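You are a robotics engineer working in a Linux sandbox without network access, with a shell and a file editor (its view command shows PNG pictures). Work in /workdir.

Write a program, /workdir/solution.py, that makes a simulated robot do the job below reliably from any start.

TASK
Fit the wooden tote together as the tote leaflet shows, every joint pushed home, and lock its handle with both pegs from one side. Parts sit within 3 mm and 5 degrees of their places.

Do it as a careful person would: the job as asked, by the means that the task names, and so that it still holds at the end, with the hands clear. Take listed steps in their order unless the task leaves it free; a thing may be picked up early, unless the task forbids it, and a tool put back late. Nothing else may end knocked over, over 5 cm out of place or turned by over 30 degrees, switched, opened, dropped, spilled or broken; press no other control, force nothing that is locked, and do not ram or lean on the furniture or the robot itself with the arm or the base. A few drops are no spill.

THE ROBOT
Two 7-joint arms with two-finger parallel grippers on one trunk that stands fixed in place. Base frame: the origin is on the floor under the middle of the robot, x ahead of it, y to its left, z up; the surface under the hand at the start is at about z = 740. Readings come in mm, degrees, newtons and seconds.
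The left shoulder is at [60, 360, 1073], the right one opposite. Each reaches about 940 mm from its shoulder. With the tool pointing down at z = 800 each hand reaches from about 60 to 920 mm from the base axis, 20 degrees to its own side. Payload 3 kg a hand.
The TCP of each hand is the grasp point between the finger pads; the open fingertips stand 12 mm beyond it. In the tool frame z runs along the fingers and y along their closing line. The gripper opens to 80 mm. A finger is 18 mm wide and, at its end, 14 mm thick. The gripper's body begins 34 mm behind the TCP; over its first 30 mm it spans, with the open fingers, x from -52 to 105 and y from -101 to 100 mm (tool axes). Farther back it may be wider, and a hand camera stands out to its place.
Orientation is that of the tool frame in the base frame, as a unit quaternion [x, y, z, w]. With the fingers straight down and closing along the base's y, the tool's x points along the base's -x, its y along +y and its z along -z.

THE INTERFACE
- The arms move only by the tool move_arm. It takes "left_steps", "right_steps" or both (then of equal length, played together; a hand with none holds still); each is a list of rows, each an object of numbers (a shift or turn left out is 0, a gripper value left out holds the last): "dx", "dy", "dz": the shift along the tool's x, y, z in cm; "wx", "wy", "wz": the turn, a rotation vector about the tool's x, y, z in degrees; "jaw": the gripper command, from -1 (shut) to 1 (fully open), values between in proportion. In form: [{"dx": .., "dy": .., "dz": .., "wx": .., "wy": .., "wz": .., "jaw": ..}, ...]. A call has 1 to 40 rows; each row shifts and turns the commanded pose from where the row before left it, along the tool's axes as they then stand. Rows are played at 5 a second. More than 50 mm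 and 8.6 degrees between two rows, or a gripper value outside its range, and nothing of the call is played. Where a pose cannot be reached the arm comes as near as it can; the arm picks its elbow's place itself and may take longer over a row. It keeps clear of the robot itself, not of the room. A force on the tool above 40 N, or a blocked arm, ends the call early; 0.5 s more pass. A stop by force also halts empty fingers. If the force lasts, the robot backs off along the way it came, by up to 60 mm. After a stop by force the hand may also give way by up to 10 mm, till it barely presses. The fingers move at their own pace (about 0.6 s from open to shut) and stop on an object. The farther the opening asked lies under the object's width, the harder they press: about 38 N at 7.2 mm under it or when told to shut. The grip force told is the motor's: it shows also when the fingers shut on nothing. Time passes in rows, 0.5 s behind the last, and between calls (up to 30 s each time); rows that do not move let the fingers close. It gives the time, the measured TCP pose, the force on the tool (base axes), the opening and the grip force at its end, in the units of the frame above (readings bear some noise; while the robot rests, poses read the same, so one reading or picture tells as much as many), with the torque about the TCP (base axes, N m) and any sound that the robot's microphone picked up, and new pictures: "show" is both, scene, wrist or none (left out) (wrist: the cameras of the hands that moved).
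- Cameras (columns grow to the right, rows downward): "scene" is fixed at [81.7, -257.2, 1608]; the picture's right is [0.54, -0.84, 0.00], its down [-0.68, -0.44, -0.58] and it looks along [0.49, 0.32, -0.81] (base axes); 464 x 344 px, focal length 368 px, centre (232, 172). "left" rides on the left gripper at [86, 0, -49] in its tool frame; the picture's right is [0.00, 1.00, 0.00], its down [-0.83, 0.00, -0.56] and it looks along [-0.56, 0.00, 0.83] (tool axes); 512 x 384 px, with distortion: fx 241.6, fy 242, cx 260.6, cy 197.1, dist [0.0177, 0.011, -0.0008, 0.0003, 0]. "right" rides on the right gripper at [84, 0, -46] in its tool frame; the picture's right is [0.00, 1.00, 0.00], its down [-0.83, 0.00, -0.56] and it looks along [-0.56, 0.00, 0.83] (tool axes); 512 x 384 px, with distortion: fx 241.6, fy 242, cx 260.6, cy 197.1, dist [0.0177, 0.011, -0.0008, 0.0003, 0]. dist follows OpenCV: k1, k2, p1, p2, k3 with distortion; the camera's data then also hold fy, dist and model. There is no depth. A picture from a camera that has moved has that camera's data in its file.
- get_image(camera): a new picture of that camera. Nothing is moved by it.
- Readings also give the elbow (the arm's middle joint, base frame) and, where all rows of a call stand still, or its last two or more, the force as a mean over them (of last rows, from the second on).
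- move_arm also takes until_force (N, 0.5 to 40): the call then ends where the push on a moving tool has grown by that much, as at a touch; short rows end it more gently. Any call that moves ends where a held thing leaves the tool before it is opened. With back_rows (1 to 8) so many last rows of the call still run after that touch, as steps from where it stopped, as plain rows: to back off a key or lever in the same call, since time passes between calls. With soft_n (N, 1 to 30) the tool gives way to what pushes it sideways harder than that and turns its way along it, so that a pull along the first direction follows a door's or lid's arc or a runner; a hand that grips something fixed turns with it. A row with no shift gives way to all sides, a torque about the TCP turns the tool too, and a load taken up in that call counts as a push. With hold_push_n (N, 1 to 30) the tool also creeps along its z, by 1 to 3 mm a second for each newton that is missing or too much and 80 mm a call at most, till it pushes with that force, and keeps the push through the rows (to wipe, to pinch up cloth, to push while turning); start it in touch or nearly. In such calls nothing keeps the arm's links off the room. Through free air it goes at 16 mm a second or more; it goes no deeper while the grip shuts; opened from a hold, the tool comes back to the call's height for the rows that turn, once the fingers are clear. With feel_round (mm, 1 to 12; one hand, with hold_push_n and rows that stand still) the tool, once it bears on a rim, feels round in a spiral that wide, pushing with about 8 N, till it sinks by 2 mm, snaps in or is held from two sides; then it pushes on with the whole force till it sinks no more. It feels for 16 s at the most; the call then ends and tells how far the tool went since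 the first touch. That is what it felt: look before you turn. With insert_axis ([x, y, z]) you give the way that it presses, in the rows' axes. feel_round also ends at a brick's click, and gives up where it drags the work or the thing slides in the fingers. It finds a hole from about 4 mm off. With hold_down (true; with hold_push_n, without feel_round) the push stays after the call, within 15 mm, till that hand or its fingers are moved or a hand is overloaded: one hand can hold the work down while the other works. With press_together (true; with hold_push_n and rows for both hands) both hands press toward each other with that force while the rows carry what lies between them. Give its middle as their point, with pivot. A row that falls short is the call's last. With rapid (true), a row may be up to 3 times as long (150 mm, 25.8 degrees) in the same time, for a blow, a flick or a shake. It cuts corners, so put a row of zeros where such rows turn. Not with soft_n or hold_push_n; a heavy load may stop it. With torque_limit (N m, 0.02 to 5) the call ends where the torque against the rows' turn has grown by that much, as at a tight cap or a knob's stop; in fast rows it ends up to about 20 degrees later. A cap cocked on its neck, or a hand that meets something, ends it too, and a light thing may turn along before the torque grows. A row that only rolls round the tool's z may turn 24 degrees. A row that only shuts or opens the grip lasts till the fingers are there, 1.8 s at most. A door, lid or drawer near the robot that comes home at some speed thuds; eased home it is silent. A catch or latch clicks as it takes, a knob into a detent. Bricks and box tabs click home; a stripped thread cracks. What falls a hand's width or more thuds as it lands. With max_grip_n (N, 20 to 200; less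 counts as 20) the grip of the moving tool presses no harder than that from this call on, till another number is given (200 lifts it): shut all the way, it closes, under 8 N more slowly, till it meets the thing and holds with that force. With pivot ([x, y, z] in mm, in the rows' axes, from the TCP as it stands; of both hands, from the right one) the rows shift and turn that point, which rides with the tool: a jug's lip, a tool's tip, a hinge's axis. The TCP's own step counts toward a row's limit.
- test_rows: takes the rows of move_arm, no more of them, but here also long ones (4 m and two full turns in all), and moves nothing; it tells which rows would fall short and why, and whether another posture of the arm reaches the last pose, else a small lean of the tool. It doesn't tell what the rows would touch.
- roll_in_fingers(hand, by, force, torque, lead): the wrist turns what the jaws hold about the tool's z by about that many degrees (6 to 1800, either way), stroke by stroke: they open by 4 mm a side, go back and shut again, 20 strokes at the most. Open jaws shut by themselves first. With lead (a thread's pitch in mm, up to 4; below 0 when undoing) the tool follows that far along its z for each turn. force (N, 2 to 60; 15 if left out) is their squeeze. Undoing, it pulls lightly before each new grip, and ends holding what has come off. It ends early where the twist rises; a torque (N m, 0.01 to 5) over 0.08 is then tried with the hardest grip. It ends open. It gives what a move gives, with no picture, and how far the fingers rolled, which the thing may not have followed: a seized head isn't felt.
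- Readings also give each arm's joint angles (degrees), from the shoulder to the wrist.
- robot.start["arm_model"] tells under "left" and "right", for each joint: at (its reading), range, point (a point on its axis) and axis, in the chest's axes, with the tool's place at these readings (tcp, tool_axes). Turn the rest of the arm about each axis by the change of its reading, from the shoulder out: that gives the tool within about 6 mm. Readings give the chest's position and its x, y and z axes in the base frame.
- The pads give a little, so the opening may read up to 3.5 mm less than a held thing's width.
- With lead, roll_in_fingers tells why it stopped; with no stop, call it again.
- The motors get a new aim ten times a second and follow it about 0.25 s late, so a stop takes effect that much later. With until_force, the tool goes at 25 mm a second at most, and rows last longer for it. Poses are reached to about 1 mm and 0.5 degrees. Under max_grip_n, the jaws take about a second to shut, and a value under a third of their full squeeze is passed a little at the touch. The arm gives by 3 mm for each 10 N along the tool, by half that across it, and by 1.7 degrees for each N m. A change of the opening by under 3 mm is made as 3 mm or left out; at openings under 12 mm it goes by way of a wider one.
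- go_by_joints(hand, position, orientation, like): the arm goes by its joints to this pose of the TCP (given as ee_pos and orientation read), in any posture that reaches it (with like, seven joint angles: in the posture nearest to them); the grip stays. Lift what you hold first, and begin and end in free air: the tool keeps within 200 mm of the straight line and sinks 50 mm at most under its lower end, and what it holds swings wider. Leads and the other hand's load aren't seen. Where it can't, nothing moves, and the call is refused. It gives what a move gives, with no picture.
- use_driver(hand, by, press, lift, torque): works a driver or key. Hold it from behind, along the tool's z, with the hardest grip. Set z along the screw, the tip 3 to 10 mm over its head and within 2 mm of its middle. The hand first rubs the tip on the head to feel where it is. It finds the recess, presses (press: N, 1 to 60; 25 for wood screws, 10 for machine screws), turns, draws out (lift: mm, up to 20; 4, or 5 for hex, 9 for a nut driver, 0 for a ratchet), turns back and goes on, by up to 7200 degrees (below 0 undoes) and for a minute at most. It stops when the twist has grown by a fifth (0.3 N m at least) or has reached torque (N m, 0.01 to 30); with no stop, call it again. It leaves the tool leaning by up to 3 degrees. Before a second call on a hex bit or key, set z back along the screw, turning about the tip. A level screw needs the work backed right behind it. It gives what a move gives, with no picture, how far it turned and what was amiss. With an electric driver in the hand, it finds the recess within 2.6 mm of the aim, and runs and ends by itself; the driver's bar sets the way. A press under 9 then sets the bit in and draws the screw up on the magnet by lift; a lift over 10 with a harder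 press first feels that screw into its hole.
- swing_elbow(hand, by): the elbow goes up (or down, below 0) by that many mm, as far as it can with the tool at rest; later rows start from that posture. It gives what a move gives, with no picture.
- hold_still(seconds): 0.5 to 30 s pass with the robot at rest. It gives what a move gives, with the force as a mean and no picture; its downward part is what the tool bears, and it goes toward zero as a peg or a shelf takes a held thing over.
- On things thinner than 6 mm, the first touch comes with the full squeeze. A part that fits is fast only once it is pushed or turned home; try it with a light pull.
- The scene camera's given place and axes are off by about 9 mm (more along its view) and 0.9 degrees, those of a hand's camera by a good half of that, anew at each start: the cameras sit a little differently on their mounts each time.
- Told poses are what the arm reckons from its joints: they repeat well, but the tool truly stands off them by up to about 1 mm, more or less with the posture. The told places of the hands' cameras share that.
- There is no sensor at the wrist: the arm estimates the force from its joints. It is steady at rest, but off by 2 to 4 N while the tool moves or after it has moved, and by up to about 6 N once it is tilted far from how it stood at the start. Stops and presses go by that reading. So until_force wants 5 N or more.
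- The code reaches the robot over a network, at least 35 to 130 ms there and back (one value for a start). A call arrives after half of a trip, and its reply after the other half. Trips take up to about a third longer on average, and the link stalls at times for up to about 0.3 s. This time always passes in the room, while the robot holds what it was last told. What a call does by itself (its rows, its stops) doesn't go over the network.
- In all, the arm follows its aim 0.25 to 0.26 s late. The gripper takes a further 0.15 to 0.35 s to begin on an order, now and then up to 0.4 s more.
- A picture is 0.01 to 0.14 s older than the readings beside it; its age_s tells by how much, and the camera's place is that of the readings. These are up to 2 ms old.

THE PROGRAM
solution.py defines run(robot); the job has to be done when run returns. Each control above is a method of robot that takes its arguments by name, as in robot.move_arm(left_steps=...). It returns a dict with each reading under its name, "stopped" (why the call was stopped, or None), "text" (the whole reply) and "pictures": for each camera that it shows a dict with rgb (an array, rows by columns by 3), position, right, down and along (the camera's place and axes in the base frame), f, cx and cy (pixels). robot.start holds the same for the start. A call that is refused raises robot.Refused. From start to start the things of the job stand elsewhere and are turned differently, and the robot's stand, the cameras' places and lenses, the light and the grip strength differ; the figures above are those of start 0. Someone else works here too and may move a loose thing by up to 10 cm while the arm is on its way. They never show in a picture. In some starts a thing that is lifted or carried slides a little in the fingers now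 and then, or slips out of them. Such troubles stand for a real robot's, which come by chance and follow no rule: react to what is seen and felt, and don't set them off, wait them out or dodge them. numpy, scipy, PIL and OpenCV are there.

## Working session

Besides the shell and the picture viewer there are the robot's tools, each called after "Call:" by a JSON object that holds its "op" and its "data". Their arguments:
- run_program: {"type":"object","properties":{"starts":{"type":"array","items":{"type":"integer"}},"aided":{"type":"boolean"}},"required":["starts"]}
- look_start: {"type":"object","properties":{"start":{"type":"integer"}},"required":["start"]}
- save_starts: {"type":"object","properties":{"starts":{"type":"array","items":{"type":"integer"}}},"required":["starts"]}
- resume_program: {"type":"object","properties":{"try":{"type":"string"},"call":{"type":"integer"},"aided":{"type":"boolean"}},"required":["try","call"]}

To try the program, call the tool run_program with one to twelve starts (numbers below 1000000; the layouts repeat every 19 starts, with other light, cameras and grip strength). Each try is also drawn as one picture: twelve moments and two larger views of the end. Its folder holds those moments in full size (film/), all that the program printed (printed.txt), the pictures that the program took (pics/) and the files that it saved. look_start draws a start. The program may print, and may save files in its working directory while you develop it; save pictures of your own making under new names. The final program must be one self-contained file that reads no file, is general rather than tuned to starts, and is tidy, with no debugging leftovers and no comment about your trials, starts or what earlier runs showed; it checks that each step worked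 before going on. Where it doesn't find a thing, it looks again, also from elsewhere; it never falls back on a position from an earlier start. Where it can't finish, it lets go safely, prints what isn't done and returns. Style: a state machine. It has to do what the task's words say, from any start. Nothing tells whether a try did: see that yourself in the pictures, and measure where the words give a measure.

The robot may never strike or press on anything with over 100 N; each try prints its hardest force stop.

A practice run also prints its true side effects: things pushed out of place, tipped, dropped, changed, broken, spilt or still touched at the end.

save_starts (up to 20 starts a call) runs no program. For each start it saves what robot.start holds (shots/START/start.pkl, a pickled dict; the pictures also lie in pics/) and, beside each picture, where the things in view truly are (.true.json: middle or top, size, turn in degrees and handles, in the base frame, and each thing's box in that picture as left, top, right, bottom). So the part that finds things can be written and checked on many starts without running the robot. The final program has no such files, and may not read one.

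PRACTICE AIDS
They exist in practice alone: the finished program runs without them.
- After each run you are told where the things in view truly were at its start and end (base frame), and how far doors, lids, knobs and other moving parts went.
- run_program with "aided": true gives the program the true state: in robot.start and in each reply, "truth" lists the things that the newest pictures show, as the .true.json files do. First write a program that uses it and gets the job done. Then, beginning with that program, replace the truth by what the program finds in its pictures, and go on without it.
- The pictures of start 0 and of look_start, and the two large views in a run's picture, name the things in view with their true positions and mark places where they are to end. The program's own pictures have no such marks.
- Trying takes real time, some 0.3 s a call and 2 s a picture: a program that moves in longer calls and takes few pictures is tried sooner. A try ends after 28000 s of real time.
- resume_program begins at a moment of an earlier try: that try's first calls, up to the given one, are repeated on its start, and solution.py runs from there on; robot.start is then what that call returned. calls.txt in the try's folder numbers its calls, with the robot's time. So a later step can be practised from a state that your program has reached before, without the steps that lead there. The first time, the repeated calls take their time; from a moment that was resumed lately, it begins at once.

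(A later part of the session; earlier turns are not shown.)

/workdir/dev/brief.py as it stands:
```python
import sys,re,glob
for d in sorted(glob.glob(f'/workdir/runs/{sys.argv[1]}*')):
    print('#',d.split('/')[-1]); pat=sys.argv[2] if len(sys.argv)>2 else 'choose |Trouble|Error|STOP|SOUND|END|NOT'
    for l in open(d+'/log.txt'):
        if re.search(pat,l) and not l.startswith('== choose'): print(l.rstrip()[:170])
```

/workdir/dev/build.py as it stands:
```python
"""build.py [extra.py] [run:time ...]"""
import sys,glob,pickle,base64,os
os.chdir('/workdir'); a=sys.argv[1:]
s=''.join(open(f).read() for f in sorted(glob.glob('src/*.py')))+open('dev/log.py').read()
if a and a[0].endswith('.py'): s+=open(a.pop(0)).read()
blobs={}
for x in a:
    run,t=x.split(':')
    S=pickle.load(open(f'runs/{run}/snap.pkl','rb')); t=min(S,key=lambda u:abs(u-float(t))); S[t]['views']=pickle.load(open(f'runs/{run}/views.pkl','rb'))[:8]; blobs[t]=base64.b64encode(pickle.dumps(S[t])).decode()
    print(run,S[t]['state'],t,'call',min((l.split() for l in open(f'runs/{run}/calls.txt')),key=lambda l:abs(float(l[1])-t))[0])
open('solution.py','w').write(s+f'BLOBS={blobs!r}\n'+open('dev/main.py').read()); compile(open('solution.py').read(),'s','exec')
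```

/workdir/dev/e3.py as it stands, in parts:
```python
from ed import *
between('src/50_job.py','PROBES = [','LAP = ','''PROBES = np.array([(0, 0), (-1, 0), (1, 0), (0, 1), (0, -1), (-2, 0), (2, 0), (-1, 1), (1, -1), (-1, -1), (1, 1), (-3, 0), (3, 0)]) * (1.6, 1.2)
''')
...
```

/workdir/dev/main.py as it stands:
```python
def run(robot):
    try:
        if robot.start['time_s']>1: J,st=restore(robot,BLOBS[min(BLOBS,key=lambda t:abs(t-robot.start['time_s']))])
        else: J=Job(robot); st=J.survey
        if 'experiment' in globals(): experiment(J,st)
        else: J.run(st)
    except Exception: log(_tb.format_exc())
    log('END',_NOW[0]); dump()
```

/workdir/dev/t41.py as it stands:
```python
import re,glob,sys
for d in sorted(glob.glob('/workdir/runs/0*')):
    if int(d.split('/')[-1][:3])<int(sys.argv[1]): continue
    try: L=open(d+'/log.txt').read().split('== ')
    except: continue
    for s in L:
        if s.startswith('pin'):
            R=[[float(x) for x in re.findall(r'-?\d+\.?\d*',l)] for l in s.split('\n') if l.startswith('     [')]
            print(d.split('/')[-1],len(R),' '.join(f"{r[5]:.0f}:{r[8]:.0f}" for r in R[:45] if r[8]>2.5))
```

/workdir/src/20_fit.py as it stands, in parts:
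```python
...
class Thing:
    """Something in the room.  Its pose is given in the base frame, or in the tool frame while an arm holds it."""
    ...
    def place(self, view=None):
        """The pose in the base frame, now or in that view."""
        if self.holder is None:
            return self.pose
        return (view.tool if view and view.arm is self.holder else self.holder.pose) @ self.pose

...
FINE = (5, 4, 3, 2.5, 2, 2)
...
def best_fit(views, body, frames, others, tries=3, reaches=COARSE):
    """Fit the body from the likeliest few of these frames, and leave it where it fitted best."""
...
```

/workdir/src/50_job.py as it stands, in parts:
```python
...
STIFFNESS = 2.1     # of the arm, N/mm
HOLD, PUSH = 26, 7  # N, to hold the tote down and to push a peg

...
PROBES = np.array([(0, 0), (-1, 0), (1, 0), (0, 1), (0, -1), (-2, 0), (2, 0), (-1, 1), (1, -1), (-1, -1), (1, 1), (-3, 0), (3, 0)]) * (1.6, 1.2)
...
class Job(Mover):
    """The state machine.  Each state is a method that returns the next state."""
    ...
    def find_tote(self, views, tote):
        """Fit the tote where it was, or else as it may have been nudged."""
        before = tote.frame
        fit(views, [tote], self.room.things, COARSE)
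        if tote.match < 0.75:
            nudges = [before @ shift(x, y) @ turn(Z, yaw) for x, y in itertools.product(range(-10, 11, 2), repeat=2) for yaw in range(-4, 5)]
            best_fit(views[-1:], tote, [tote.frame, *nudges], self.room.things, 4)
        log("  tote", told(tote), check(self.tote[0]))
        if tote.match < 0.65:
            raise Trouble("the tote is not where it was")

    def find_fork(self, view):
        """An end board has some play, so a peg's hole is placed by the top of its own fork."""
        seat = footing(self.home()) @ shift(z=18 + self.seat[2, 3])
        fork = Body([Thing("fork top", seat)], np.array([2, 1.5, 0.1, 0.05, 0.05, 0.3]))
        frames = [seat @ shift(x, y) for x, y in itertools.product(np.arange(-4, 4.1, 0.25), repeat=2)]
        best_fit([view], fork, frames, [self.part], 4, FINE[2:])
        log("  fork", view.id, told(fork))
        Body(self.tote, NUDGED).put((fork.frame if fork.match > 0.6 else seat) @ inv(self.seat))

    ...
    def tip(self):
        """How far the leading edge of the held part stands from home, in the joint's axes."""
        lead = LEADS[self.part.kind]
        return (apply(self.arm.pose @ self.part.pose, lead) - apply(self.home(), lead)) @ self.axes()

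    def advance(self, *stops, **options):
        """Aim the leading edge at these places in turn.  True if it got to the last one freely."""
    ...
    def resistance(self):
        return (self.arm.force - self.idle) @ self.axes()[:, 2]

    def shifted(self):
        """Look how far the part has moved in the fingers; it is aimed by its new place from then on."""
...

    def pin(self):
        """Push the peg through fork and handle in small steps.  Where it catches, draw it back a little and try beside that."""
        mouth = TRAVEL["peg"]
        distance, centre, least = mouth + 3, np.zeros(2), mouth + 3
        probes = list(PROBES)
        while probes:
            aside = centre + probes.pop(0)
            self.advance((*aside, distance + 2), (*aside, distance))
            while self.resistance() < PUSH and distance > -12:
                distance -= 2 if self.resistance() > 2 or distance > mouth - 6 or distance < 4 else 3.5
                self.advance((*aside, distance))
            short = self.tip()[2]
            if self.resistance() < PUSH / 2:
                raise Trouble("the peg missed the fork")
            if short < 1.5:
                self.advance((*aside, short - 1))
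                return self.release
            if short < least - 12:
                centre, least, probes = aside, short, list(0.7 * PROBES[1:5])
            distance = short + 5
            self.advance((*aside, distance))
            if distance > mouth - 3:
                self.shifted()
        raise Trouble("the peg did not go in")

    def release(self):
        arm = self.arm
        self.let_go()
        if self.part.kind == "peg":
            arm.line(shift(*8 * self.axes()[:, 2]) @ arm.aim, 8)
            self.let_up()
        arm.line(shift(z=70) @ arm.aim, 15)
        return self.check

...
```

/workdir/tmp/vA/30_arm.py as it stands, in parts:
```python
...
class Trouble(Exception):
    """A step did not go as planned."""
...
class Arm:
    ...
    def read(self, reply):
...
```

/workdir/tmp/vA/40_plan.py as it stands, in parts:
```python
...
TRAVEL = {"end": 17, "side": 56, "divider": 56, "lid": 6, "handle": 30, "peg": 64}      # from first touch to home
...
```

```bash
cd /workdir && cat dev/ed.py && cp -r src tmp/src_bak7 && python - <<'EOF'
import re
p='src/50_job.py'; s=open(p).read()
a=s.index('    def pin(self):'); b=s.index('    def release(self):')
s=s[:a]+'''    def pin(self):
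        """Push the peg through fork and handle in small steps.  Where it catches early, draw it back and try beside that."""
        mouth = TRAVEL["peg"]
        for aside in PROBES:
            distance = mouth + 3
            self.advance((*aside, distance + 2), (*aside, distance))
            while self.resistance() < (CATCH if distance > 0 else PUSH):
                if distance < -16:
                    raise Trouble("the peg missed the fork")
                distance -= 2 if self.resistance() > 2 or distance > mouth - 6 or distance < 4 else 3.5
                self.advance((*aside, distance))
            if (short := self.tip()[2]) < mouth - 28:
                self.advance((*aside, short - 1))
                return self.release
            self.advance((*aside, mouth + 5))
            self.shifted()
        raise Trouble("the peg did not go in")

'''+s[b:]
s=s.replace('HOLD, PUSH = 26, 7  # N, to hold the tote down and to push a peg','HOLD, PUSH, CATCH = 28, 7, 4.8      # N: to hold the tote down, to push a peg home, and what tells that it has caught')
s=s.replace('best_fit([view], fork, frames, [self.part], 4, FINE[2:])','best_fit([view], fork, frames, [Thing("peg", self.part.place())], 6, FINE[2:])')
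open(p,'w').write(s)
EOF
cat > dev/x_early.py <<'EOF'
PATIENCE=4
_res=Job.resistance
def _r(self):
    return 9 if self.part.kind=='peg' and self.tip()[2]<35 else _res(self)
Job.resistance=_r
EOF
python dev/build.py dev/x_early.py 045_start78:624.8
```

```text
def sub(p,a,b):
    p='/workdir/'+p; s=open(p).read(); assert s.count(a)==1,(p,a,s.count(a)); open(p,'w').write(s.replace(a,b))
def between(p,a,b,new):
    p='/workdir/'+p; s=open(p).read(); i=s.index(a); j=s.index(b,i) if b else len(s); open(p,'w').write(s[:i]+new+s[j:])
045_start78 align 624.8 call 397
```

Call:
{"op": "resume_program", "data": {"try": "runs/045_start78", "call": 397, "aided": true}}

```text
start 78: the program ran to its end; ended at 625 s after 0 calls; force stops 0; side effects: tote peg1 is still touched; picture: runs/048_start78/film.png
truly, at the start (base frame, mm): tote floor middle [440.0, 216.0, 749.0], turned 27.0 degrees; tote end middle [607.0, 651.0, 819.0], turned -21.0 degrees; tote side middle [644.0, -5.0, 788.0], turned -88.0 degrees; tote divider middle [570.0, 554.0, 788.0], turned -21.0 degrees; locking peg middle [496.0, 10.0, 760.0], turned 74.0 degrees; tote end middle [589.0, 603.0, 819.0], turned -21.0 degrees; tote side middle [696.0, -4.0, 788.0], turned -88.0 degrees; tote divider middle [552.0, 508.0, 788.0], turned -21.0 degrees; locking peg middle [482.0, -37.0, 760.0], turned 74.0 degrees; tote lid middle [736.0, 364.0, 756.0], turned -28.0 degrees; tote handle middle [761.0, 24.0, 755.0], turned -93.0 degrees; round spacer middle [632.0, -285.0, 750.0], turned 90.0 degrees; wing nut middle [559.0, -280.0, 752.0], turned 110.0 degrees; round spacer middle [702.0, -285.0, 750.0], turned 90.0 degrees; round spacer middle [632.0, -355.0, 750.0], turned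 90.0 degrees; wing nut middle [559.0, -355.0, 752.0], turned 110.0 degrees
truly, at the end (base frame, mm): tote floor middle [474.0, 237.0, 749.0], turned 27.0 degrees; tote end middle [385.0, 191.0, 817.0], turned 117.0 degrees; tote side middle [497.0, 193.0, 786.0], turned -153.0 degrees; tote divider middle [441.0, 220.0, 786.0], turned -63.0 degrees; locking peg middle [360.0, 241.0, 929.0], turned 28.0 degrees; tote end middle [563.0, 283.0, 817.0], turned 117.0 degrees; tote side middle [451.0, 282.0, 786.0], turned -153.0 degrees; tote divider middle [508.0, 255.0, 786.0], turned -62.0 degrees; locking peg middle [482.0, -38.0, 760.0], turned 73.0 degrees; tote lid middle [475.0, 237.0, 824.0], turned 27.0 degrees; tote handle middle [475.0, 238.0, 878.0], turned 27.0 degrees; peg rest middle [492.0, -15.0, 750.0], turned -107.0 degrees; long board stand middle [580.0, 581.0, 758.0], turned -111.0 degrees
```

```bash
cd /workdir && tail -20 runs/048_start78/log.txt | cut -c1-200
```

```text
    return {k:dec(v) for k,v in x.items()} if isinstance(x,dict) else x
              ~~~^^^
  File "solution.py", line 2089, in dec
    if type(x) in (list,tuple): return type(x)(dec(y) for y in x)
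                                       ~~~~~~~^^^^^^^^^^^^^^^^^^^
  File "solution.py", line 2089, in <genexpr>
    if type(x) in (list,tuple): return type(x)(dec(y) for y in x)
                                               ~~~^^^
  File "solution.py", line 2089, in dec
    if type(x) in (list,tuple): return type(x)(dec(y) for y in x)
                                       ~~~~~~~^^^^^^^^^^^^^^^^^^^
  File "solution.py", line 2089, in <genexpr>
    if type(x) in (list,tuple): return type(x)(dec(y) for y in x)
                                               ~~~^^^
  File "solution.py", line 2088, in dec
    d=S['views'][x[1]]; v=object.__new__(View); _late.append((v,d)); return v
      ~~~~~~~~~~^^^^^^
IndexError: list index out of range

END 0
```

```bash
cd /workdir && sed -i "s/d=S\['views'\]\[x\[1\]\]/d=S['views'][min(x[1],7)]/" dev/log.py && python dev/build.py dev/x_early.py 045_start78:624.8
```

```text
045_start78 align 624.8 call 397
```

Call:
{"op": "resume_program", "data": {"try": "runs/045_start78", "call": 397, "aided": true}}

```text
start 78: the program ran to its end; ended at 870 s after 167 calls; force stops 0; side effects: none; picture: runs/049_start78/film.png
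truly, at the start (base frame, mm): tote floor middle [440.0, 216.0, 749.0], turned 27.0 degrees; tote end middle [607.0, 651.0, 819.0], turned -21.0 degrees; tote side middle [644.0, -5.0, 788.0], turned -88.0 degrees; tote divider middle [570.0, 554.0, 788.0], turned -21.0 degrees; locking peg middle [496.0, 10.0, 760.0], turned 74.0 degrees; tote end middle [589.0, 603.0, 819.0], turned -21.0 degrees; tote side middle [696.0, -4.0, 788.0], turned -88.0 degrees; tote divider middle [552.0, 508.0, 788.0], turned -21.0 degrees; locking peg middle [482.0, -37.0, 760.0], turned 74.0 degrees; tote lid middle [736.0, 364.0, 756.0], turned -28.0 degrees; tote handle middle [761.0, 24.0, 755.0], turned -93.0 degrees; round spacer middle [632.0, -285.0, 750.0], turned 90.0 degrees; wing nut middle [559.0, -280.0, 752.0], turned 110.0 degrees; round spacer middle [702.0, -285.0, 750.0], turned 90.0 degrees; round spacer middle [632.0, -355.0, 750.0], turned 90.0 degrees; wing nut middle [559.0, -355.0, 752.0], turned 110.0 degrees
truly, at the end (base frame, mm): tote floor middle [476.0, 236.0, 749.0], turned 28.0 degrees; tote end middle [387.0, 190.0, 817.0], turned 118.0 degrees; tote side middle [499.0, 192.0, 786.0], turned -152.0 degrees; tote divider middle [442.0, 219.0, 786.0], turned -62.0 degrees; locking peg middle [384.0, 195.0, 878.0], turned 28.0 degrees; tote end middle [565.0, 282.0, 817.0], turned 118.0 degrees; tote side middle [453.0, 280.0, 786.0], turned -152.0 degrees; tote divider middle [510.0, 254.0, 786.0], turned -62.0 degrees; locking peg middle [562.0, 288.0, 877.0], turned 27.0 degrees; tote lid middle [476.0, 236.0, 824.0], turned 28.0 degrees; tote handle middle [477.0, 236.0, 878.0], turned 28.0 degrees
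```

```bash
cd /workdir && grep -v '^     \[' runs/049_start78/log.txt | cut -c1-170 | head -90; python dev/t41.py 49
```

```text
== align t=624.8 real=0
  in hand 14 m 0.80/104 [ 1.   0.1 -0.2 -0.  -1.1  0.4] 16.8
  tote m 0.80/289 [ 0.1 -0.6  0.5  0.  -0.2 -0.1] true-est [-0.1 -0.5 -0.5]
  hold 4.3 [540.92 272.01 907.49] yaw 27.19 tilt [-47.05   0.03]
  bears 10.7 [-1.2  3.6 29.5] -1.4
  fork 15 m 0.75/94 [-1.1 -0.6 -0.   0.   0.   0. ]
  in hand 16 m 0.78/105 [ 1.   0.   0.1 -0.  -0.8  0.3] 16.8
  askew [ 0.89 -0.51  0.67 -0.18 -0.05 -0.34]
  in hand 17 m 0.80/104 [ 1.   0.  -0.1 -0.  -1.   0.3] 16.8
  askew [-0.42 -0.08 -0.17  0.37  0.46  0.2 ]
    from [-0.05 -0.06 66.76]
== pin t=654.8 real=37
== release t=673.1 real=67
== check t=685.6 real=77
  tote m 0.76/435 [-0.6  1.4  0.7 -0.   0.  -0.1] true-est [-0.6 -0.6 -0.7]
  fork 18 m 0.79/146 [ 1.  -0.1  0.  -0.  -0.   0.1]
  seated 18 m 0.81/77 [-35.5  -0.7  -0.2  -0.   -0.1   0.7] true-est [-0.5 -0.7 -0.9] short 32.8 TRUE short 33 end [-0.5 -0.8 -0. ]
== press t=687.3 real=78
  press right
  hold 3.8 [537.83 269.15 908.02] yaw 27.25 tilt [-36.83   0.  ]
  bears 10.7 [-4.8  3.6 28.1] -1.9
    STOP right stopped in row 24 (right hand): the force on the tool changed by as much as was asked; the commanded pose now lies on the row's line, as far along as 
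    pressed [ 2.11 -0.    0.78] [-0.8 -0.1  0.4]
== check t=727.8 real=113
  tote m 0.67/500 [-0.   0.   0.1 -0.   0.   0. ] true-est [-0.7  0.2 -0.9]
  fork 19 m 0.71/216 [ 0.5 -0.1 -0.   0.   0.   0.1]
  seated 19 m 0.97/32 [ 0.  0.  0. -0.  0. -0.] true-est [ 1.  -0.8 -1.3] short -0.4 TRUE short -1 end [-0.6  0.3  0. ]
== choose t=728.8 real=115
choose peg left 7.5 ((-15.166666666666666, 0, 0), 180, 15, 0, 0) 0
== fetch t=728.8 real=115
  see peg 20 m 0.94/119 [ 0.5 -0.2  1.2 -0.  -0.5 -0.4] true-est [ 0.7 -0.5 -1.1]
  see peg 21 m 0.92/238 [ 0.  -0.1 -0.1 -0.  -0.5 -0. ] true-est [ 0.7 -0.4 -1.2]
  gap 16.8 [-0.9  2.  -2.4]
  in hand 22 m 0.86/103 [-0.8  0.3  0.1 -0.  -0.3  0.7] 16.8
== bring t=751.7 real=129
== align t=760.5 real=137
  in hand 23 m 0.87/103 [-0.9  0.3  0.1 -0.  -0.7  0.6] 16.8
  tote m 0.76/579 [-0.2 -1.  -0.1 -0.4 -0.2  0. ] true-est [-0.1 -0.1  0.1]
  hold 3.0 [435.81 213.72 908.06] yaw -122.45 tilt [-36.83   0.41]
  bears 16.7 [-4.7 -3.4 30. ] 1.9
  fork 24 m 0.88/154 [ 0.7  0.9 -0.  -0.  -0.  -0. ]
  in hand 25 m 0.90/103 [-0.8  0.2 -0.  -0.  -1.2  0.4] 16.5
  askew [-0.74  0.09  0.19 -0.22  0.36  0.35]
  in hand 26 m 0.87/103 [-0.8  0.2 -0.  -0.  -1.3  0.4] 16.5
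  askew [ 0.8  -0.31  0.54  0.17 -0.18 -0.01]
    from [ 0.53 -0.08 67.32]
== pin t=792.3 real=176
== release t=810.0 real=199
== check t=821.0 real=207
  tote m 0.80/820 [ 0.7 -1.2 -0.4 -0.2 -0.1 -0. ] true-est [ 0.2 -0.1  0.4]
  fork 27 m 0.89/212 [-0.5  0.1 -0.   0.  -0.  -0.1]
  seated 27 m 0.91/77 [-29.7   0.2  -0.2  -0.   -0.2  -0.4] true-est [ 0.6 -0.7 -0.8] short 29.2 TRUE short 30 end [-0.1 -0.3 -0. ]
== press t=822.0 real=208
  press left
  hold 2.2 [435.66 214.75 907.98] yaw -122.20 tilt [-36.83  -0.  ]
  bears 18.2 [-4.  -4.7 31.9] 2.7
    STOP left stopped in row 22 (left hand): the force on the tool changed by as much as was asked; the commanded pose now lies on the row's line, as far along as t
    pressed [0.54 0.84 1.19] [ 0.2  1.8 -1.3]
== check t=864.7 real=242
  tote m 0.82/851 [ 0.5  0.5 -0.2 -0.2 -0.2 -0.1] true-est [0.3 0.2 0.2]
  fork 28 m 0.89/212 [-0.3  0.2  0.   0.  -0.  -0.1]
  seated 28 m 0.76/42 [-0.  0.  0.  0. -0. -0.] true-est [ 0.6 -1.3 -0.5] short 0.2 TRUE short 1 end [ 0.5  0.  -0. ]
== choose t=865.7 real=243
== finish t=865.7 real=243
END 870.2
049_start78 14 
049_start78 14 
```

```bash
cd /workdir && grep -h "  tote m" runs/04[5-9]*/log.txt | awk '{split($3,a,"/"); print a[1]}' | sort -n | head -30 | tr '\n' ' '; sed -i 's/if tote.match < 0.65:/if tote.match < 0.58:/' src/50_job.py; echo "PATIENCE=6" > dev/x_short.py; python dev/build.py dev/x_short.py
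```

```text
0.40 0.67 0.68 0.73 0.73 0.73 0.74 0.74 0.74 0.75 0.75 0.75 0.76 0.76 0.76 0.76 0.76 0.76 0.76 0.76 0.76 0.76 0.76 0.76 0.77 0.77 0.77 0.77 0.77 0.77 
```

Call:
{"op": "run_program", "data": {"starts": [100,101,102,103,104,105,106,107], "aided": true}}

```text
start 100: the program ran to its end; ended at 935 s after 644 calls; force stops 0; side effects: none; picture: runs/050_start100/film.png
truly, at the start (base frame, mm): tote floor middle [585.0, 162.0, 749.0], turned 29.0 degrees; tote end middle [672.0, 570.0, 819.0], turned -21.0 degrees; tote side middle [708.0, -29.0, 788.0], turned -84.0 degrees; tote divider middle [634.0, 473.0, 788.0], turned -21.0 degrees; locking peg middle [621.0, -109.0, 760.0], turned 65.0 degrees; tote end middle [653.0, 521.0, 819.0], turned -21.0 degrees; tote side middle [760.0, -24.0, 788.0], turned -84.0 degrees; tote divider middle [616.0, 426.0, 788.0], turned -21.0 degrees; locking peg middle [600.0, -153.0, 760.0], turned 65.0 degrees; tote lid middle [810.0, 394.0, 756.0], turned 179.0 degrees; tote handle middle [851.0, -106.0, 755.0], turned 86.0 degrees; peg rest middle [613.0, -133.0, 750.0], turned -115.0 degrees; wing nut middle [609.0, -380.0, 752.0], turned 110.0 degrees; round spacer middle [682.0, -385.0, 750.0], turned 90.0 degrees; short board stand middle [734.0, -26.0, 758.0], turned 6.0 degrees; wing nut middle [609.0, -455.0, 752.0], turned 110.0 degrees
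truly, at the end (base frame, mm): tote floor middle [587.0, 158.0, 749.0], turned 30.0 degrees; tote end middle [674.0, 208.0, 817.0], turned 120.0 degrees; tote side middle [562.0, 201.0, 786.0], turned -150.0 degrees; tote divider middle [555.0, 138.0, 786.0], turned -60.0 degrees; locking peg middle [498.0, 112.0, 877.0], turned 31.0 degrees; tote end middle [501.0, 107.0, 817.0], turned 120.0 degrees; tote side middle [613.0, 114.0, 786.0], turned -150.0 degrees; tote divider middle [620.0, 177.0, 786.0], turned -60.0 degrees; locking peg middle [671.0, 213.0, 877.0], turned 30.0 degrees; tote lid middle [587.0, 157.0, 824.0], turned 30.0 degrees; tote handle middle [588.0, 157.0, 878.0], turned 30.0 degrees
Trouble: the handle caught on a fork.
Trouble: the handle caught on a fork.

start 101: the program ran to its end; ended at 1042 s after 611 calls; force stops 0; side effects: none; picture: runs/050_start101/film.png
truly, at the start (base frame, mm): tote floor middle [584.0, 42.0, 749.0], turned 123.0 degrees; tote end middle [582.0, 455.0, 819.0], turned 0.0 degrees; tote side middle [668.0, -197.0, 788.0], turned -86.0 degrees; tote divider middle [582.0, 351.0, 788.0], turned 0.0 degrees; locking peg middle [498.0, -183.0, 760.0], turned 103.0 degrees; tote end middle [582.0, 403.0, 819.0], turned 0.0 degrees; tote side middle [720.0, -194.0, 788.0], turned -86.0 degrees; tote divider middle [583.0, 301.0, 788.0], turned 0.0 degrees; locking peg middle [510.0, -231.0, 760.0], turned 103.0 degrees; tote lid middle [779.0, 177.0, 756.0], turned 2.0 degrees; tote handle middle [790.0, -91.0, 755.0], turned -91.0 degrees; wing nut middle [559.0, -430.0, 752.0], turned 110.0 degrees; round spacer middle [632.0, -435.0, 750.0], turned 90.0 degrees; tote leaflet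 middle [941.0, 110.0, 873.0], turned -90.0 degrees; round spacer middle [702.0, -435.0, 750.0], turned 90.0 degrees; round spacer middle [632.0, -505.0, 750.0], turned 90.0 degrees
truly, at the end (base frame, mm): tote floor middle [583.0, 42.0, 749.0], turned 123.0 degrees; tote end middle [637.0, -42.0, 817.0], turned 33.0 degrees; tote side middle [541.0, 15.0, 786.0], turned -57.0 degrees; tote divider middle [603.0, 11.0, 786.0], turned 33.0 degrees; locking peg middle [498.0, -183.0, 760.0], turned 103.0 degrees; tote end middle [527.0, 125.0, 817.0], turned 33.0 degrees; tote side middle [624.0, 70.0, 786.0], turned 123.0 degrees; tote divider middle [562.0, 74.0, 786.0], turned 33.0 degrees; locking peg middle [510.0, -231.0, 760.0], turned 103.0 degrees; tote lid middle [581.0, 42.0, 825.0], turned -57.0 degrees; tote handle middle [732.0, -155.0, 755.0], turned -91.0 degrees; wing nut middle [559.0, -430.0, 752.0], turned 110.0 degrees
Trouble: the lid is not where it was.
Trouble: the handle is not where it was.
Trouble: the fingers did not get round the handle.
Trouble: the fingers did not get round the handle.
Trouble: the fingers did not get round the handle.
Trouble: the fingers did not get round the handle.
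Not fitted: handle, peg, peg.

start 102: the program ran to its end; ended at 985 s after 649 calls; force stops 0; side effects: none; picture: runs/050_start102/film.png
truly, at the start (base frame, mm): tote floor middle [499.0, 98.0, 749.0], turned -66.0 degrees; tote end middle [600.0, 444.0, 819.0], turned -33.0 degrees; tote side middle [655.0, -191.0, 788.0], turned -83.0 degrees; tote divider middle [544.0, 356.0, 788.0], turned -33.0 degrees; locking peg middle [467.0, -143.0, 760.0], turned 81.0 degrees; tote end middle [572.0, 400.0, 819.0], turned -33.0 degrees; tote side middle [707.0, -185.0, 788.0], turned -83.0 degrees; tote divider middle [517.0, 314.0, 788.0], turned -33.0 degrees; locking peg middle [460.0, -191.0, 760.0], turned 81.0 degrees; tote lid middle [745.0, 122.0, 756.0], turned 60.0 degrees; tote handle middle [789.0, -90.0, 755.0], turned -90.0 degrees; short board stand middle [681.0, -188.0, 758.0], turned 7.0 degrees; peg rest middle [466.0, -167.0, 750.0], turned -99.0 degrees; wing nut middle [559.0, -480.0, 752.0], turned 110.0 degrees; round spacer middle [632.0, -485.0, 750.0], turned 90.0 degrees; round spacer middle [702.0, -485.0, 750.0], turned 90.0 degrees
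truly, at the end (base frame, mm): tote floor middle [497.0, 101.0, 749.0], turned -65.0 degrees; tote end middle [540.0, 10.0, 817.0], turned -155.0 degrees; tote side middle [452.0, 80.0, 786.0], turned -65.0 degrees; tote divider middle [513.0, 67.0, 786.0], turned 25.0 degrees; locking peg middle [534.0, 8.0, 877.0], turned 115.0 degrees; tote end middle [456.0, 192.0, 817.0], turned 25.0 degrees; tote side middle [543.0, 122.0, 786.0], turned -65.0 degrees; tote divider middle [481.0, 136.0, 786.0], turned 25.0 degrees; locking peg middle [450.0, 190.0, 877.0], turned 115.0 degrees; tote lid middle [497.0, 101.0, 824.0], turned 115.0 degrees; tote handle middle [497.0, 102.0, 878.0], turned -65.0 degrees
Trouble: the end slipped out of the fingers.
Trouble: the divider did not go in.

start 103: the program ran to its end; ended at 815 s after 541 calls; force stops 0; side effects: none; picture: runs/050_start103/film.png
truly, at the start (base frame, mm): tote floor middle [600.0, 164.0, 749.0], turned 47.0 degrees; tote end middle [646.0, 514.0, 819.0], turned -19.0 degrees; tote side middle [696.0, -153.0, 788.0], turned -91.0 degrees; tote divider middle [612.0, 416.0, 788.0], turned -19.0 degrees; locking peg middle [519.0, -82.0, 760.0], turned 72.0 degrees; tote end middle [629.0, 465.0, 819.0], turned -19.0 degrees; tote side middle [748.0, -154.0, 788.0], turned -91.0 degrees; tote divider middle [595.0, 368.0, 788.0], turned -19.0 degrees; locking peg middle [504.0, -129.0, 760.0], turned 72.0 degrees; tote lid middle [805.0, 345.0, 756.0], turned -5.0 degrees; tote handle middle [818.0, -38.0, 755.0], turned -89.0 degrees; peg rest middle [514.0, -106.0, 750.0], turned -108.0 degrees; short board stand middle [722.0, -154.0, 758.0], turned -1.0 degrees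; long board stand middle [621.0, 441.0, 758.0], turned -109.0 degrees; wing nut middle [609.0, -430.0, 752.0], turned 110.0 degrees; round spacer middle [682.0, -435.0, 750.0], turned 90.0 degrees
truly, at the end (base frame, mm): tote floor middle [600.0, 165.0, 749.0], turned 47.0 degrees; tote end middle [669.0, 238.0, 817.0], turned 137.0 degrees; tote side middle [637.0, 131.0, 786.0], turned -133.0 degrees; tote divider middle [574.0, 138.0, 786.0], turned -43.0 degrees; locking peg middle [528.0, 96.0, 877.0], turned 47.0 degrees; tote end middle [532.0, 92.0, 817.0], turned -43.0 degrees; tote side middle [564.0, 200.0, 786.0], turned -133.0 degrees; tote divider middle [626.0, 193.0, 786.0], turned 137.0 degrees; locking peg middle [665.0, 243.0, 877.0], turned 47.0 degrees; tote lid middle [600.0, 166.0, 824.0], turned 47.0 degrees; tote handle middle [600.0, 165.0, 878.0], turned -133.0 degrees
Trouble: not all of the kit is found.

start 104: the program ran to its end; ended at 1109 s after 788 calls; force stops 0; side effects: none; picture: runs/050_start104/film.png
truly, at the start (base frame, mm): tote floor middle [495.0, 185.0, 749.0], turned -5.0 degrees; tote end middle [639.0, 511.0, 819.0], turned 5.0 degrees; tote side middle [641.0, -120.0, 788.0], turned -90.0 degrees; tote divider middle [648.0, 407.0, 788.0], turned 5.0 degrees; locking peg middle [515.0, -43.0, 760.0], turned 70.0 degrees; tote end middle [643.0, 459.0, 819.0], turned 5.0 degrees; tote side middle [693.0, -120.0, 788.0], turned -90.0 degrees; tote divider middle [652.0, 358.0, 788.0], turned 5.0 degrees; locking peg middle [498.0, -89.0, 760.0], turned 70.0 degrees; tote lid middle [757.0, 163.0, 756.0], turned -33.0 degrees; tote handle middle [784.0, -69.0, 755.0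], turned 100.0 degrees; peg rest middle [509.0, -67.0, 750.0], turned -110.0 degrees; short board stand middle [667.0, -120.0, 758.0], turned 0.0 degrees; wing nut middle [559.0, -380.0, 752.0], turned 110.0 degrees; round spacer middle [632.0, -385.0, 750.0], turned 90.0 degrees; long board stand middle [645.0, 434.0, 758.0], turned -85.0 degrees
truly, at the end (base frame, mm): tote floor middle [499.0, 187.0, 749.0], turned -5.0 degrees; tote end middle [400.0, 197.0, 817.0], turned -95.0 degrees; tote side middle [504.0, 237.0, 786.0], turned -5.0 degrees; tote divider middle [462.0, 191.0, 786.0], turned -95.0 degrees; locking peg middle [399.0, 190.0, 877.0], turned 175.0 degrees; tote end middle [599.0, 179.0, 817.0], turned 85.0 degrees; tote side middle [495.0, 138.0, 786.0], turned -5.0 degrees; tote divider middle [537.0, 184.0, 786.0], turned -95.0 degrees; locking peg middle [599.0, 173.0, 877.0], turned 175.0 degrees; tote lid middle [499.0, 188.0, 824.0], turned 175.0 degrees; tote handle middle [500.0, 188.0, 878.0], turned 175.0 degrees; wing nut middle [559.0, -455.0, 752.0], turned 110.0 degrees; wing nut middle [559.0, -380.0, 752.0], turned 110.0 degrees
Trouble: the handle slipped out of the fingers.
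Trouble: the peg did not go in.

start 105: the program ran to its end; ended at 1081 s after 758 calls; force stops 0; side effects: none; picture: runs/050_start105/film.png
truly, at the start (base frame, mm): tote floor middle [455.0, 156.0, 749.0], turned 11.0 degrees; tote end middle [587.0, 451.0, 819.0], turned -26.0 degrees; tote side middle [645.0, -103.0, 788.0], turned -90.0 degrees; tote divider middle [542.0, 358.0, 788.0], turned -26.0 degrees; locking peg middle [565.0, -55.0, 760.0], turned 68.0 degrees; tote end middle [565.0, 404.0, 819.0], turned -26.0 degrees; tote side middle [697.0, -102.0, 788.0], turned -90.0 degrees; tote divider middle [520.0, 313.0, 788.0], turned -26.0 degrees; locking peg middle [546.0, -101.0, 760.0], turned 68.0 degrees; tote lid middle [776.0, 339.0, 756.0], turned 10.0 degrees; tote handle middle [757.0, 54.0, 755.0], turned -93.0 degrees; wing nut middle [559.0, -330.0, 752.0], turned 110.0 degrees; peg rest middle [558.0, -79.0, 750.0], turned -112.0 degrees; round spacer middle [632.0, -335.0, 750.0], turned 90.0 degrees; wing nut middle [559.0, -405.0, 752.0], turned 110.0 degrees; short board stand middle [671.0, -102.0, 758.0], turned 0.0 degrees
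truly, at the end (base frame, mm): tote floor middle [458.0, 153.0, 749.0], turned 14.0 degrees; tote end middle [360.0, 129.0, 817.0], turned -76.0 degrees; tote side middle [446.0, 202.0, 786.0], turned -166.0 degrees; tote divider middle [421.0, 144.0, 786.0], turned -76.0 degrees; locking peg middle [359.0, 135.0, 877.0], turned 14.0 degrees; tote end middle [555.0, 177.0, 817.0], turned -76.0 degrees; tote side middle [470.0, 104.0, 786.0], turned 14.0 degrees; tote divider middle [495.0, 162.0, 786.0], turned 104.0 degrees; locking peg middle [554.0, 183.0, 877.0], turned 14.0 degrees; tote lid middle [458.0, 153.0, 824.0], turned -166.0 degrees; tote handle middle [458.0, 153.0, 878.0], turned -166.0 degrees; wing nut middle [559.0, -405.0, 752.0], turned 110.0 degrees
Trouble: the handle caught on a fork.
Trouble: the peg did not go in.

start 106: the program ran to its end; ended at 736 s after 520 calls; force stops 0; side effects: none; picture: runs/050_start106/film.png
truly, at the start (base frame, mm): tote floor middle [624.0, 83.0, 749.0], turned -89.0 degrees; tote end middle [609.0, 436.0, 819.0], turned 26.0 degrees; tote side middle [700.0, -224.0, 788.0], turned -112.0 degrees; tote divider middle [654.0, 343.0, 788.0], turned 26.0 degrees; locking peg middle [519.0, -197.0, 760.0], turned 97.0 degrees; tote end middle [631.0, 389.0, 819.0], turned 26.0 degrees; tote side middle [748.0, -243.0, 788.0], turned -112.0 degrees; tote divider middle [676.0, 298.0, 788.0], turned 26.0 degrees; locking peg middle [525.0, -246.0, 760.0], turned 97.0 degrees; tote lid middle [774.0, 142.0, 756.0], turned -17.0 degrees; tote handle middle [444.0, 66.0, 755.0], turned -70.0 degrees; peg rest middle [525.0, -221.0, 750.0], turned -83.0 degrees; short board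 stand middle [724.0, -233.0, 758.0], turned -22.0 degrees; wing nut middle [559.0, -480.0, 752.0], turned 110.0 degrees; round spacer middle [632.0, -485.0, 750.0], turned 90.0 degrees; long board stand middle [642.0, 367.0, 758.0], turned -64.0 degrees
truly, at the end (base frame, mm): tote floor middle [627.0, 83.0, 749.0], turned -88.0 degrees; tote end middle [630.0, -17.0, 817.0], turned 2.0 degrees; tote side middle [677.0, 84.0, 786.0], turned -88.0 degrees; tote divider middle [626.0, 121.0, 786.0], turned 2.0 degrees; locking peg middle [623.0, -17.0, 878.0], turned 92.0 degrees; tote end middle [624.0, 183.0, 817.0], turned 2.0 degrees; tote side middle [577.0, 81.0, 786.0], turned -88.0 degrees; tote divider middle [628.0, 45.0, 786.0], turned -179.0 degrees; locking peg middle [618.0, 183.0, 877.0], turned 92.0 degrees; tote lid middle [626.0, 83.0, 824.0], turned 92.0 degrees; tote handle middle [627.0, 84.0, 878.0], turned -88.0 degrees

start 107: the program ran to its end; ended at 660 s after 460 calls; force stops 0; side effects: none; picture: runs/050_start107/film.png
truly, at the start (base frame, mm): tote floor middle [491.0, 181.0, 749.0], turned -59.0 degrees; tote end middle [605.0, 528.0, 819.0], turned -2.0 degrees; tote side middle [648.0, -110.0, 788.0], turned -87.0 degrees; tote divider middle [602.0, 424.0, 788.0], turned -2.0 degrees; locking peg middle [533.0, -163.0, 760.0], turned 83.0 degrees; tote end middle [603.0, 476.0, 819.0], turned -2.0 degrees; tote side middle [700.0, -108.0, 788.0], turned -87.0 degrees; tote divider middle [600.0, 374.0, 788.0], turned -2.0 degrees; locking peg middle [527.0, -211.0, 760.0], turned 83.0 degrees; tote lid middle [719.0, 164.0, 756.0], turned -64.0 degrees; tote handle middle [778.0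, -59.0, 755.0], turned 90.0 degrees; peg rest middle [533.0, -187.0, 750.0], turned -97.0 degrees; wing nut middle [559.0, -380.0, 752.0], turned 110.0 degrees; short board stand middle [674.0, -109.0, 758.0], turned 3.0 degrees; round spacer middle [632.0, -385.0, 750.0], turned 90.0 degrees; wing nut middle [559.0, -455.0, 752.0], turned 110.0 degrees
truly, at the end (base frame, mm): tote floor middle [491.0, 180.0, 749.0], turned -59.0 degrees; tote end middle [439.0, 266.0, 817.0], turned -149.0 degrees; tote side middle [448.0, 154.0, 786.0], turned -59.0 degrees; tote divider middle [471.0, 213.0, 786.0], turned 31.0 degrees; locking peg middle [548.0, 98.0, 877.0], turned -59.0 degrees; tote end middle [542.0, 94.0, 817.0], turned 31.0 degrees; tote side middle [534.0, 206.0, 786.0], turned -59.0 degrees; tote divider middle [510.0, 148.0, 786.0], turned 31.0 degrees; locking peg middle [445.0, 269.0, 877.0], turned -59.0 degrees; tote lid middle [491.0, 180.0, 824.0], turned -59.0 degrees; tote handle middle [491.0, 180.0, 878.0], turned 121.0 degrees; wing nut middle [559.0, -455.0, 752.0], turned 110.0 degrees; wing nut middle [559.0, -380.0, 752.0], turned 110.0 degrees
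```

```bash
cd /workdir && python dev/brief.py 050 'drag |Trouble|Error|SOUND|END|NOT|LOST|TRUE|relay'
```

```text
# 050_start100
Trouble: the handle caught on a fork
Trouble: the handle caught on a fork
  seated 105 m 0.98/43 [ 0.  0.  0. -0. -0.  0.] true-est [ 0.2 -0.8 -0.3] short -0.1 TRUE short -0 end [-0.7 -0.7 -0. ]
  seated 113 m 0.79/47 [-2.8  0.  -0.5 -0.   0.1 -0.2] true-est [ 1.8 -1.7 -0.8] short 2.3 TRUE short -0 end [-1.6  0.3  0.1]
  seated 114 m 0.79/45 [-0.2  0.  -0.2  0.   0.6 -0.1] true-est [ 0.1 -0.5 -0.4] short -0.1 TRUE short -0 end [-1. -0.  0.]
END 935.3
# 050_start101
Trouble: the lid is not where it was
Trouble: the handle is not where it was
Trouble: the fingers did not get round the handle
Trouble: the fingers did not get round the handle
Trouble: the fingers did not get round the handle
Trouble: the fingers did not get round the handle
END 1042.4
# 050_start102
Trouble: the end slipped out of the fingers
LOST end [571.2 398.9 962.3] yaw 57.23 tilt [0.26 0.01] from [571.5  399.17 759.1 ] yaw -32.54 tilt [-0.05  0.1 ]
Trouble: the divider did not go in
  seated 120 m 0.98/41 [-0.  0.  0.  0. -0.  0.] true-est [0.9 0.6 0. ] short 0.2 TRUE short -0 end [-0.9  1.1  0. ]
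  seated 127 m 0.95/40 [ 0.  0.  0. -0.  0.  0.] true-est [ 0.7  1.2 -1.2] short -0.3 TRUE short 0 end [0.3 0.2 0.1]
END 984.6
# 050_start103
Trouble: not all of the kit is found
  seated 91 m 0.84/39 [-0.  0.  0. -0. -0. -0.] true-est [ 0.3  0.3 -1.3] short 0.0 TRUE short 0 end [-1.   0.6 -0. ]
  seated 99 m 0.74/46 [-0.1  0.  -0.1 -0.   0.2  0. ] true-est [ 1.3 -1.1 -0.8] short -0.9 TRUE short 0 end [ 1.5 -0.7 -0. ]
END 815.1
# 050_start104
    SOUND heard: thud
Trouble: the handle slipped out of the fingers
LOST handle [529.8 118.  969.3] yaw -4.70 tilt [-0.13 -0.34] from [784.81 -68.32 755.37] yaw 99.91 tilt [ 0.06 -0.09]
Trouble: the peg did not go in
  seated 116 m 0.85/68 [-23.2   0.1  -0.3   0.   -0.5  -0.6] true-est [ 0.2  1.2 -1. ] short 22.7 TRUE short 23 end [0.  0.4 0. ]
  seated 117 m 0.78/54 [-0.1 -0.  -0.   0.   0.1 -0. ] true-est [ 0.1  1.8 -0.6] short 1.4 TRUE short -0 end [-1.2  0.4  0. ]
  seated 118 m 0.78/55 [-0.1 -0.   0.   0.   0.1 -0.1] true-est [ 0.3  2.2 -0.7] short 1.1 TRUE short -0 end [-0.5  0.3 -0. ]
  seated 126 m 0.77/65 [-19.3  -0.4  -0.2  -0.   -0.4   0.1] true-est [0.8 0.3 0.1] short 19.7 TRUE short 21 end [ 0.2  0.2 -0. ]
  seated 127 m 0.79/20 [-0.  0. -0. -0. -0. -0.] true-est [ 0.9  0.7 -1. ] short 0.0 TRUE short 1 end [ 0.3 -1.6 -0. ]
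END 1109.2
# 050_start105
Trouble: the handle caught on a fork
Trouble: the peg did not go in
  seated 106 m 0.84/67 [-22.3  -0.2  -0.2   0.    0.    1.3] true-est [ 0.  -0.9 -0.9] short 22.8 TRUE short 24 end [ 0.4 -0.2 -0. ]
  seated 107 m 0.86/21 [ 0. -0.  0.  0.  0.  0.] true-est [ 0.8 -1.7 -1. ] short -0.1 TRUE short 0 end [ 0.5  0.3 -0. ]
  seated 115 m 0.76/61 [-11.2  -0.   -0.1   0.    0.    0.4] true-est [ 0.  -1.6  0.1] short 9.7 TRUE short 10 end [ 0.9 -0.5 -0. ]
  seated 116 m 0.83/46 [-0.   0.   0.  -0.   0.   0.2] true-est [ 0.  -1.  -0.4] short -0.5 TRUE short 0 end [-0.  -0.8 -0. ]
END 1081.1
# 050_start106
  seated 76 m 1.00/35 [-0.  0. -0. -0. -0.  0.] true-est [0.5 0.7 0.1] short 0.4 TRUE short 0 end [-1.4  0.8 -0. ]
  seated 84 m 1.00/37 [ 0. -0.  0. -0.  0. -0.] true-est [ 0.4 -0.5 -1. ] short -0.3 TRUE short 0 end [-0.8 -0.4  0.1]
END 735.6
# 050_start107
  seated 73 m 0.90/40 [-0.  0.  0.  0.  0. -0.] true-est [ 0.2 -0.5 -1. ] short 0.1 TRUE short 1 end [-0.8  0.1  0.1]
  seated 81 m 0.93/41 [ 0.  0.  0. -0. -0. -0.] true-est [-0.3 -0.  -1.4] short -0.3 TRUE short 1 end [ 0.3 -0.1  0. ]
END 659.7
```

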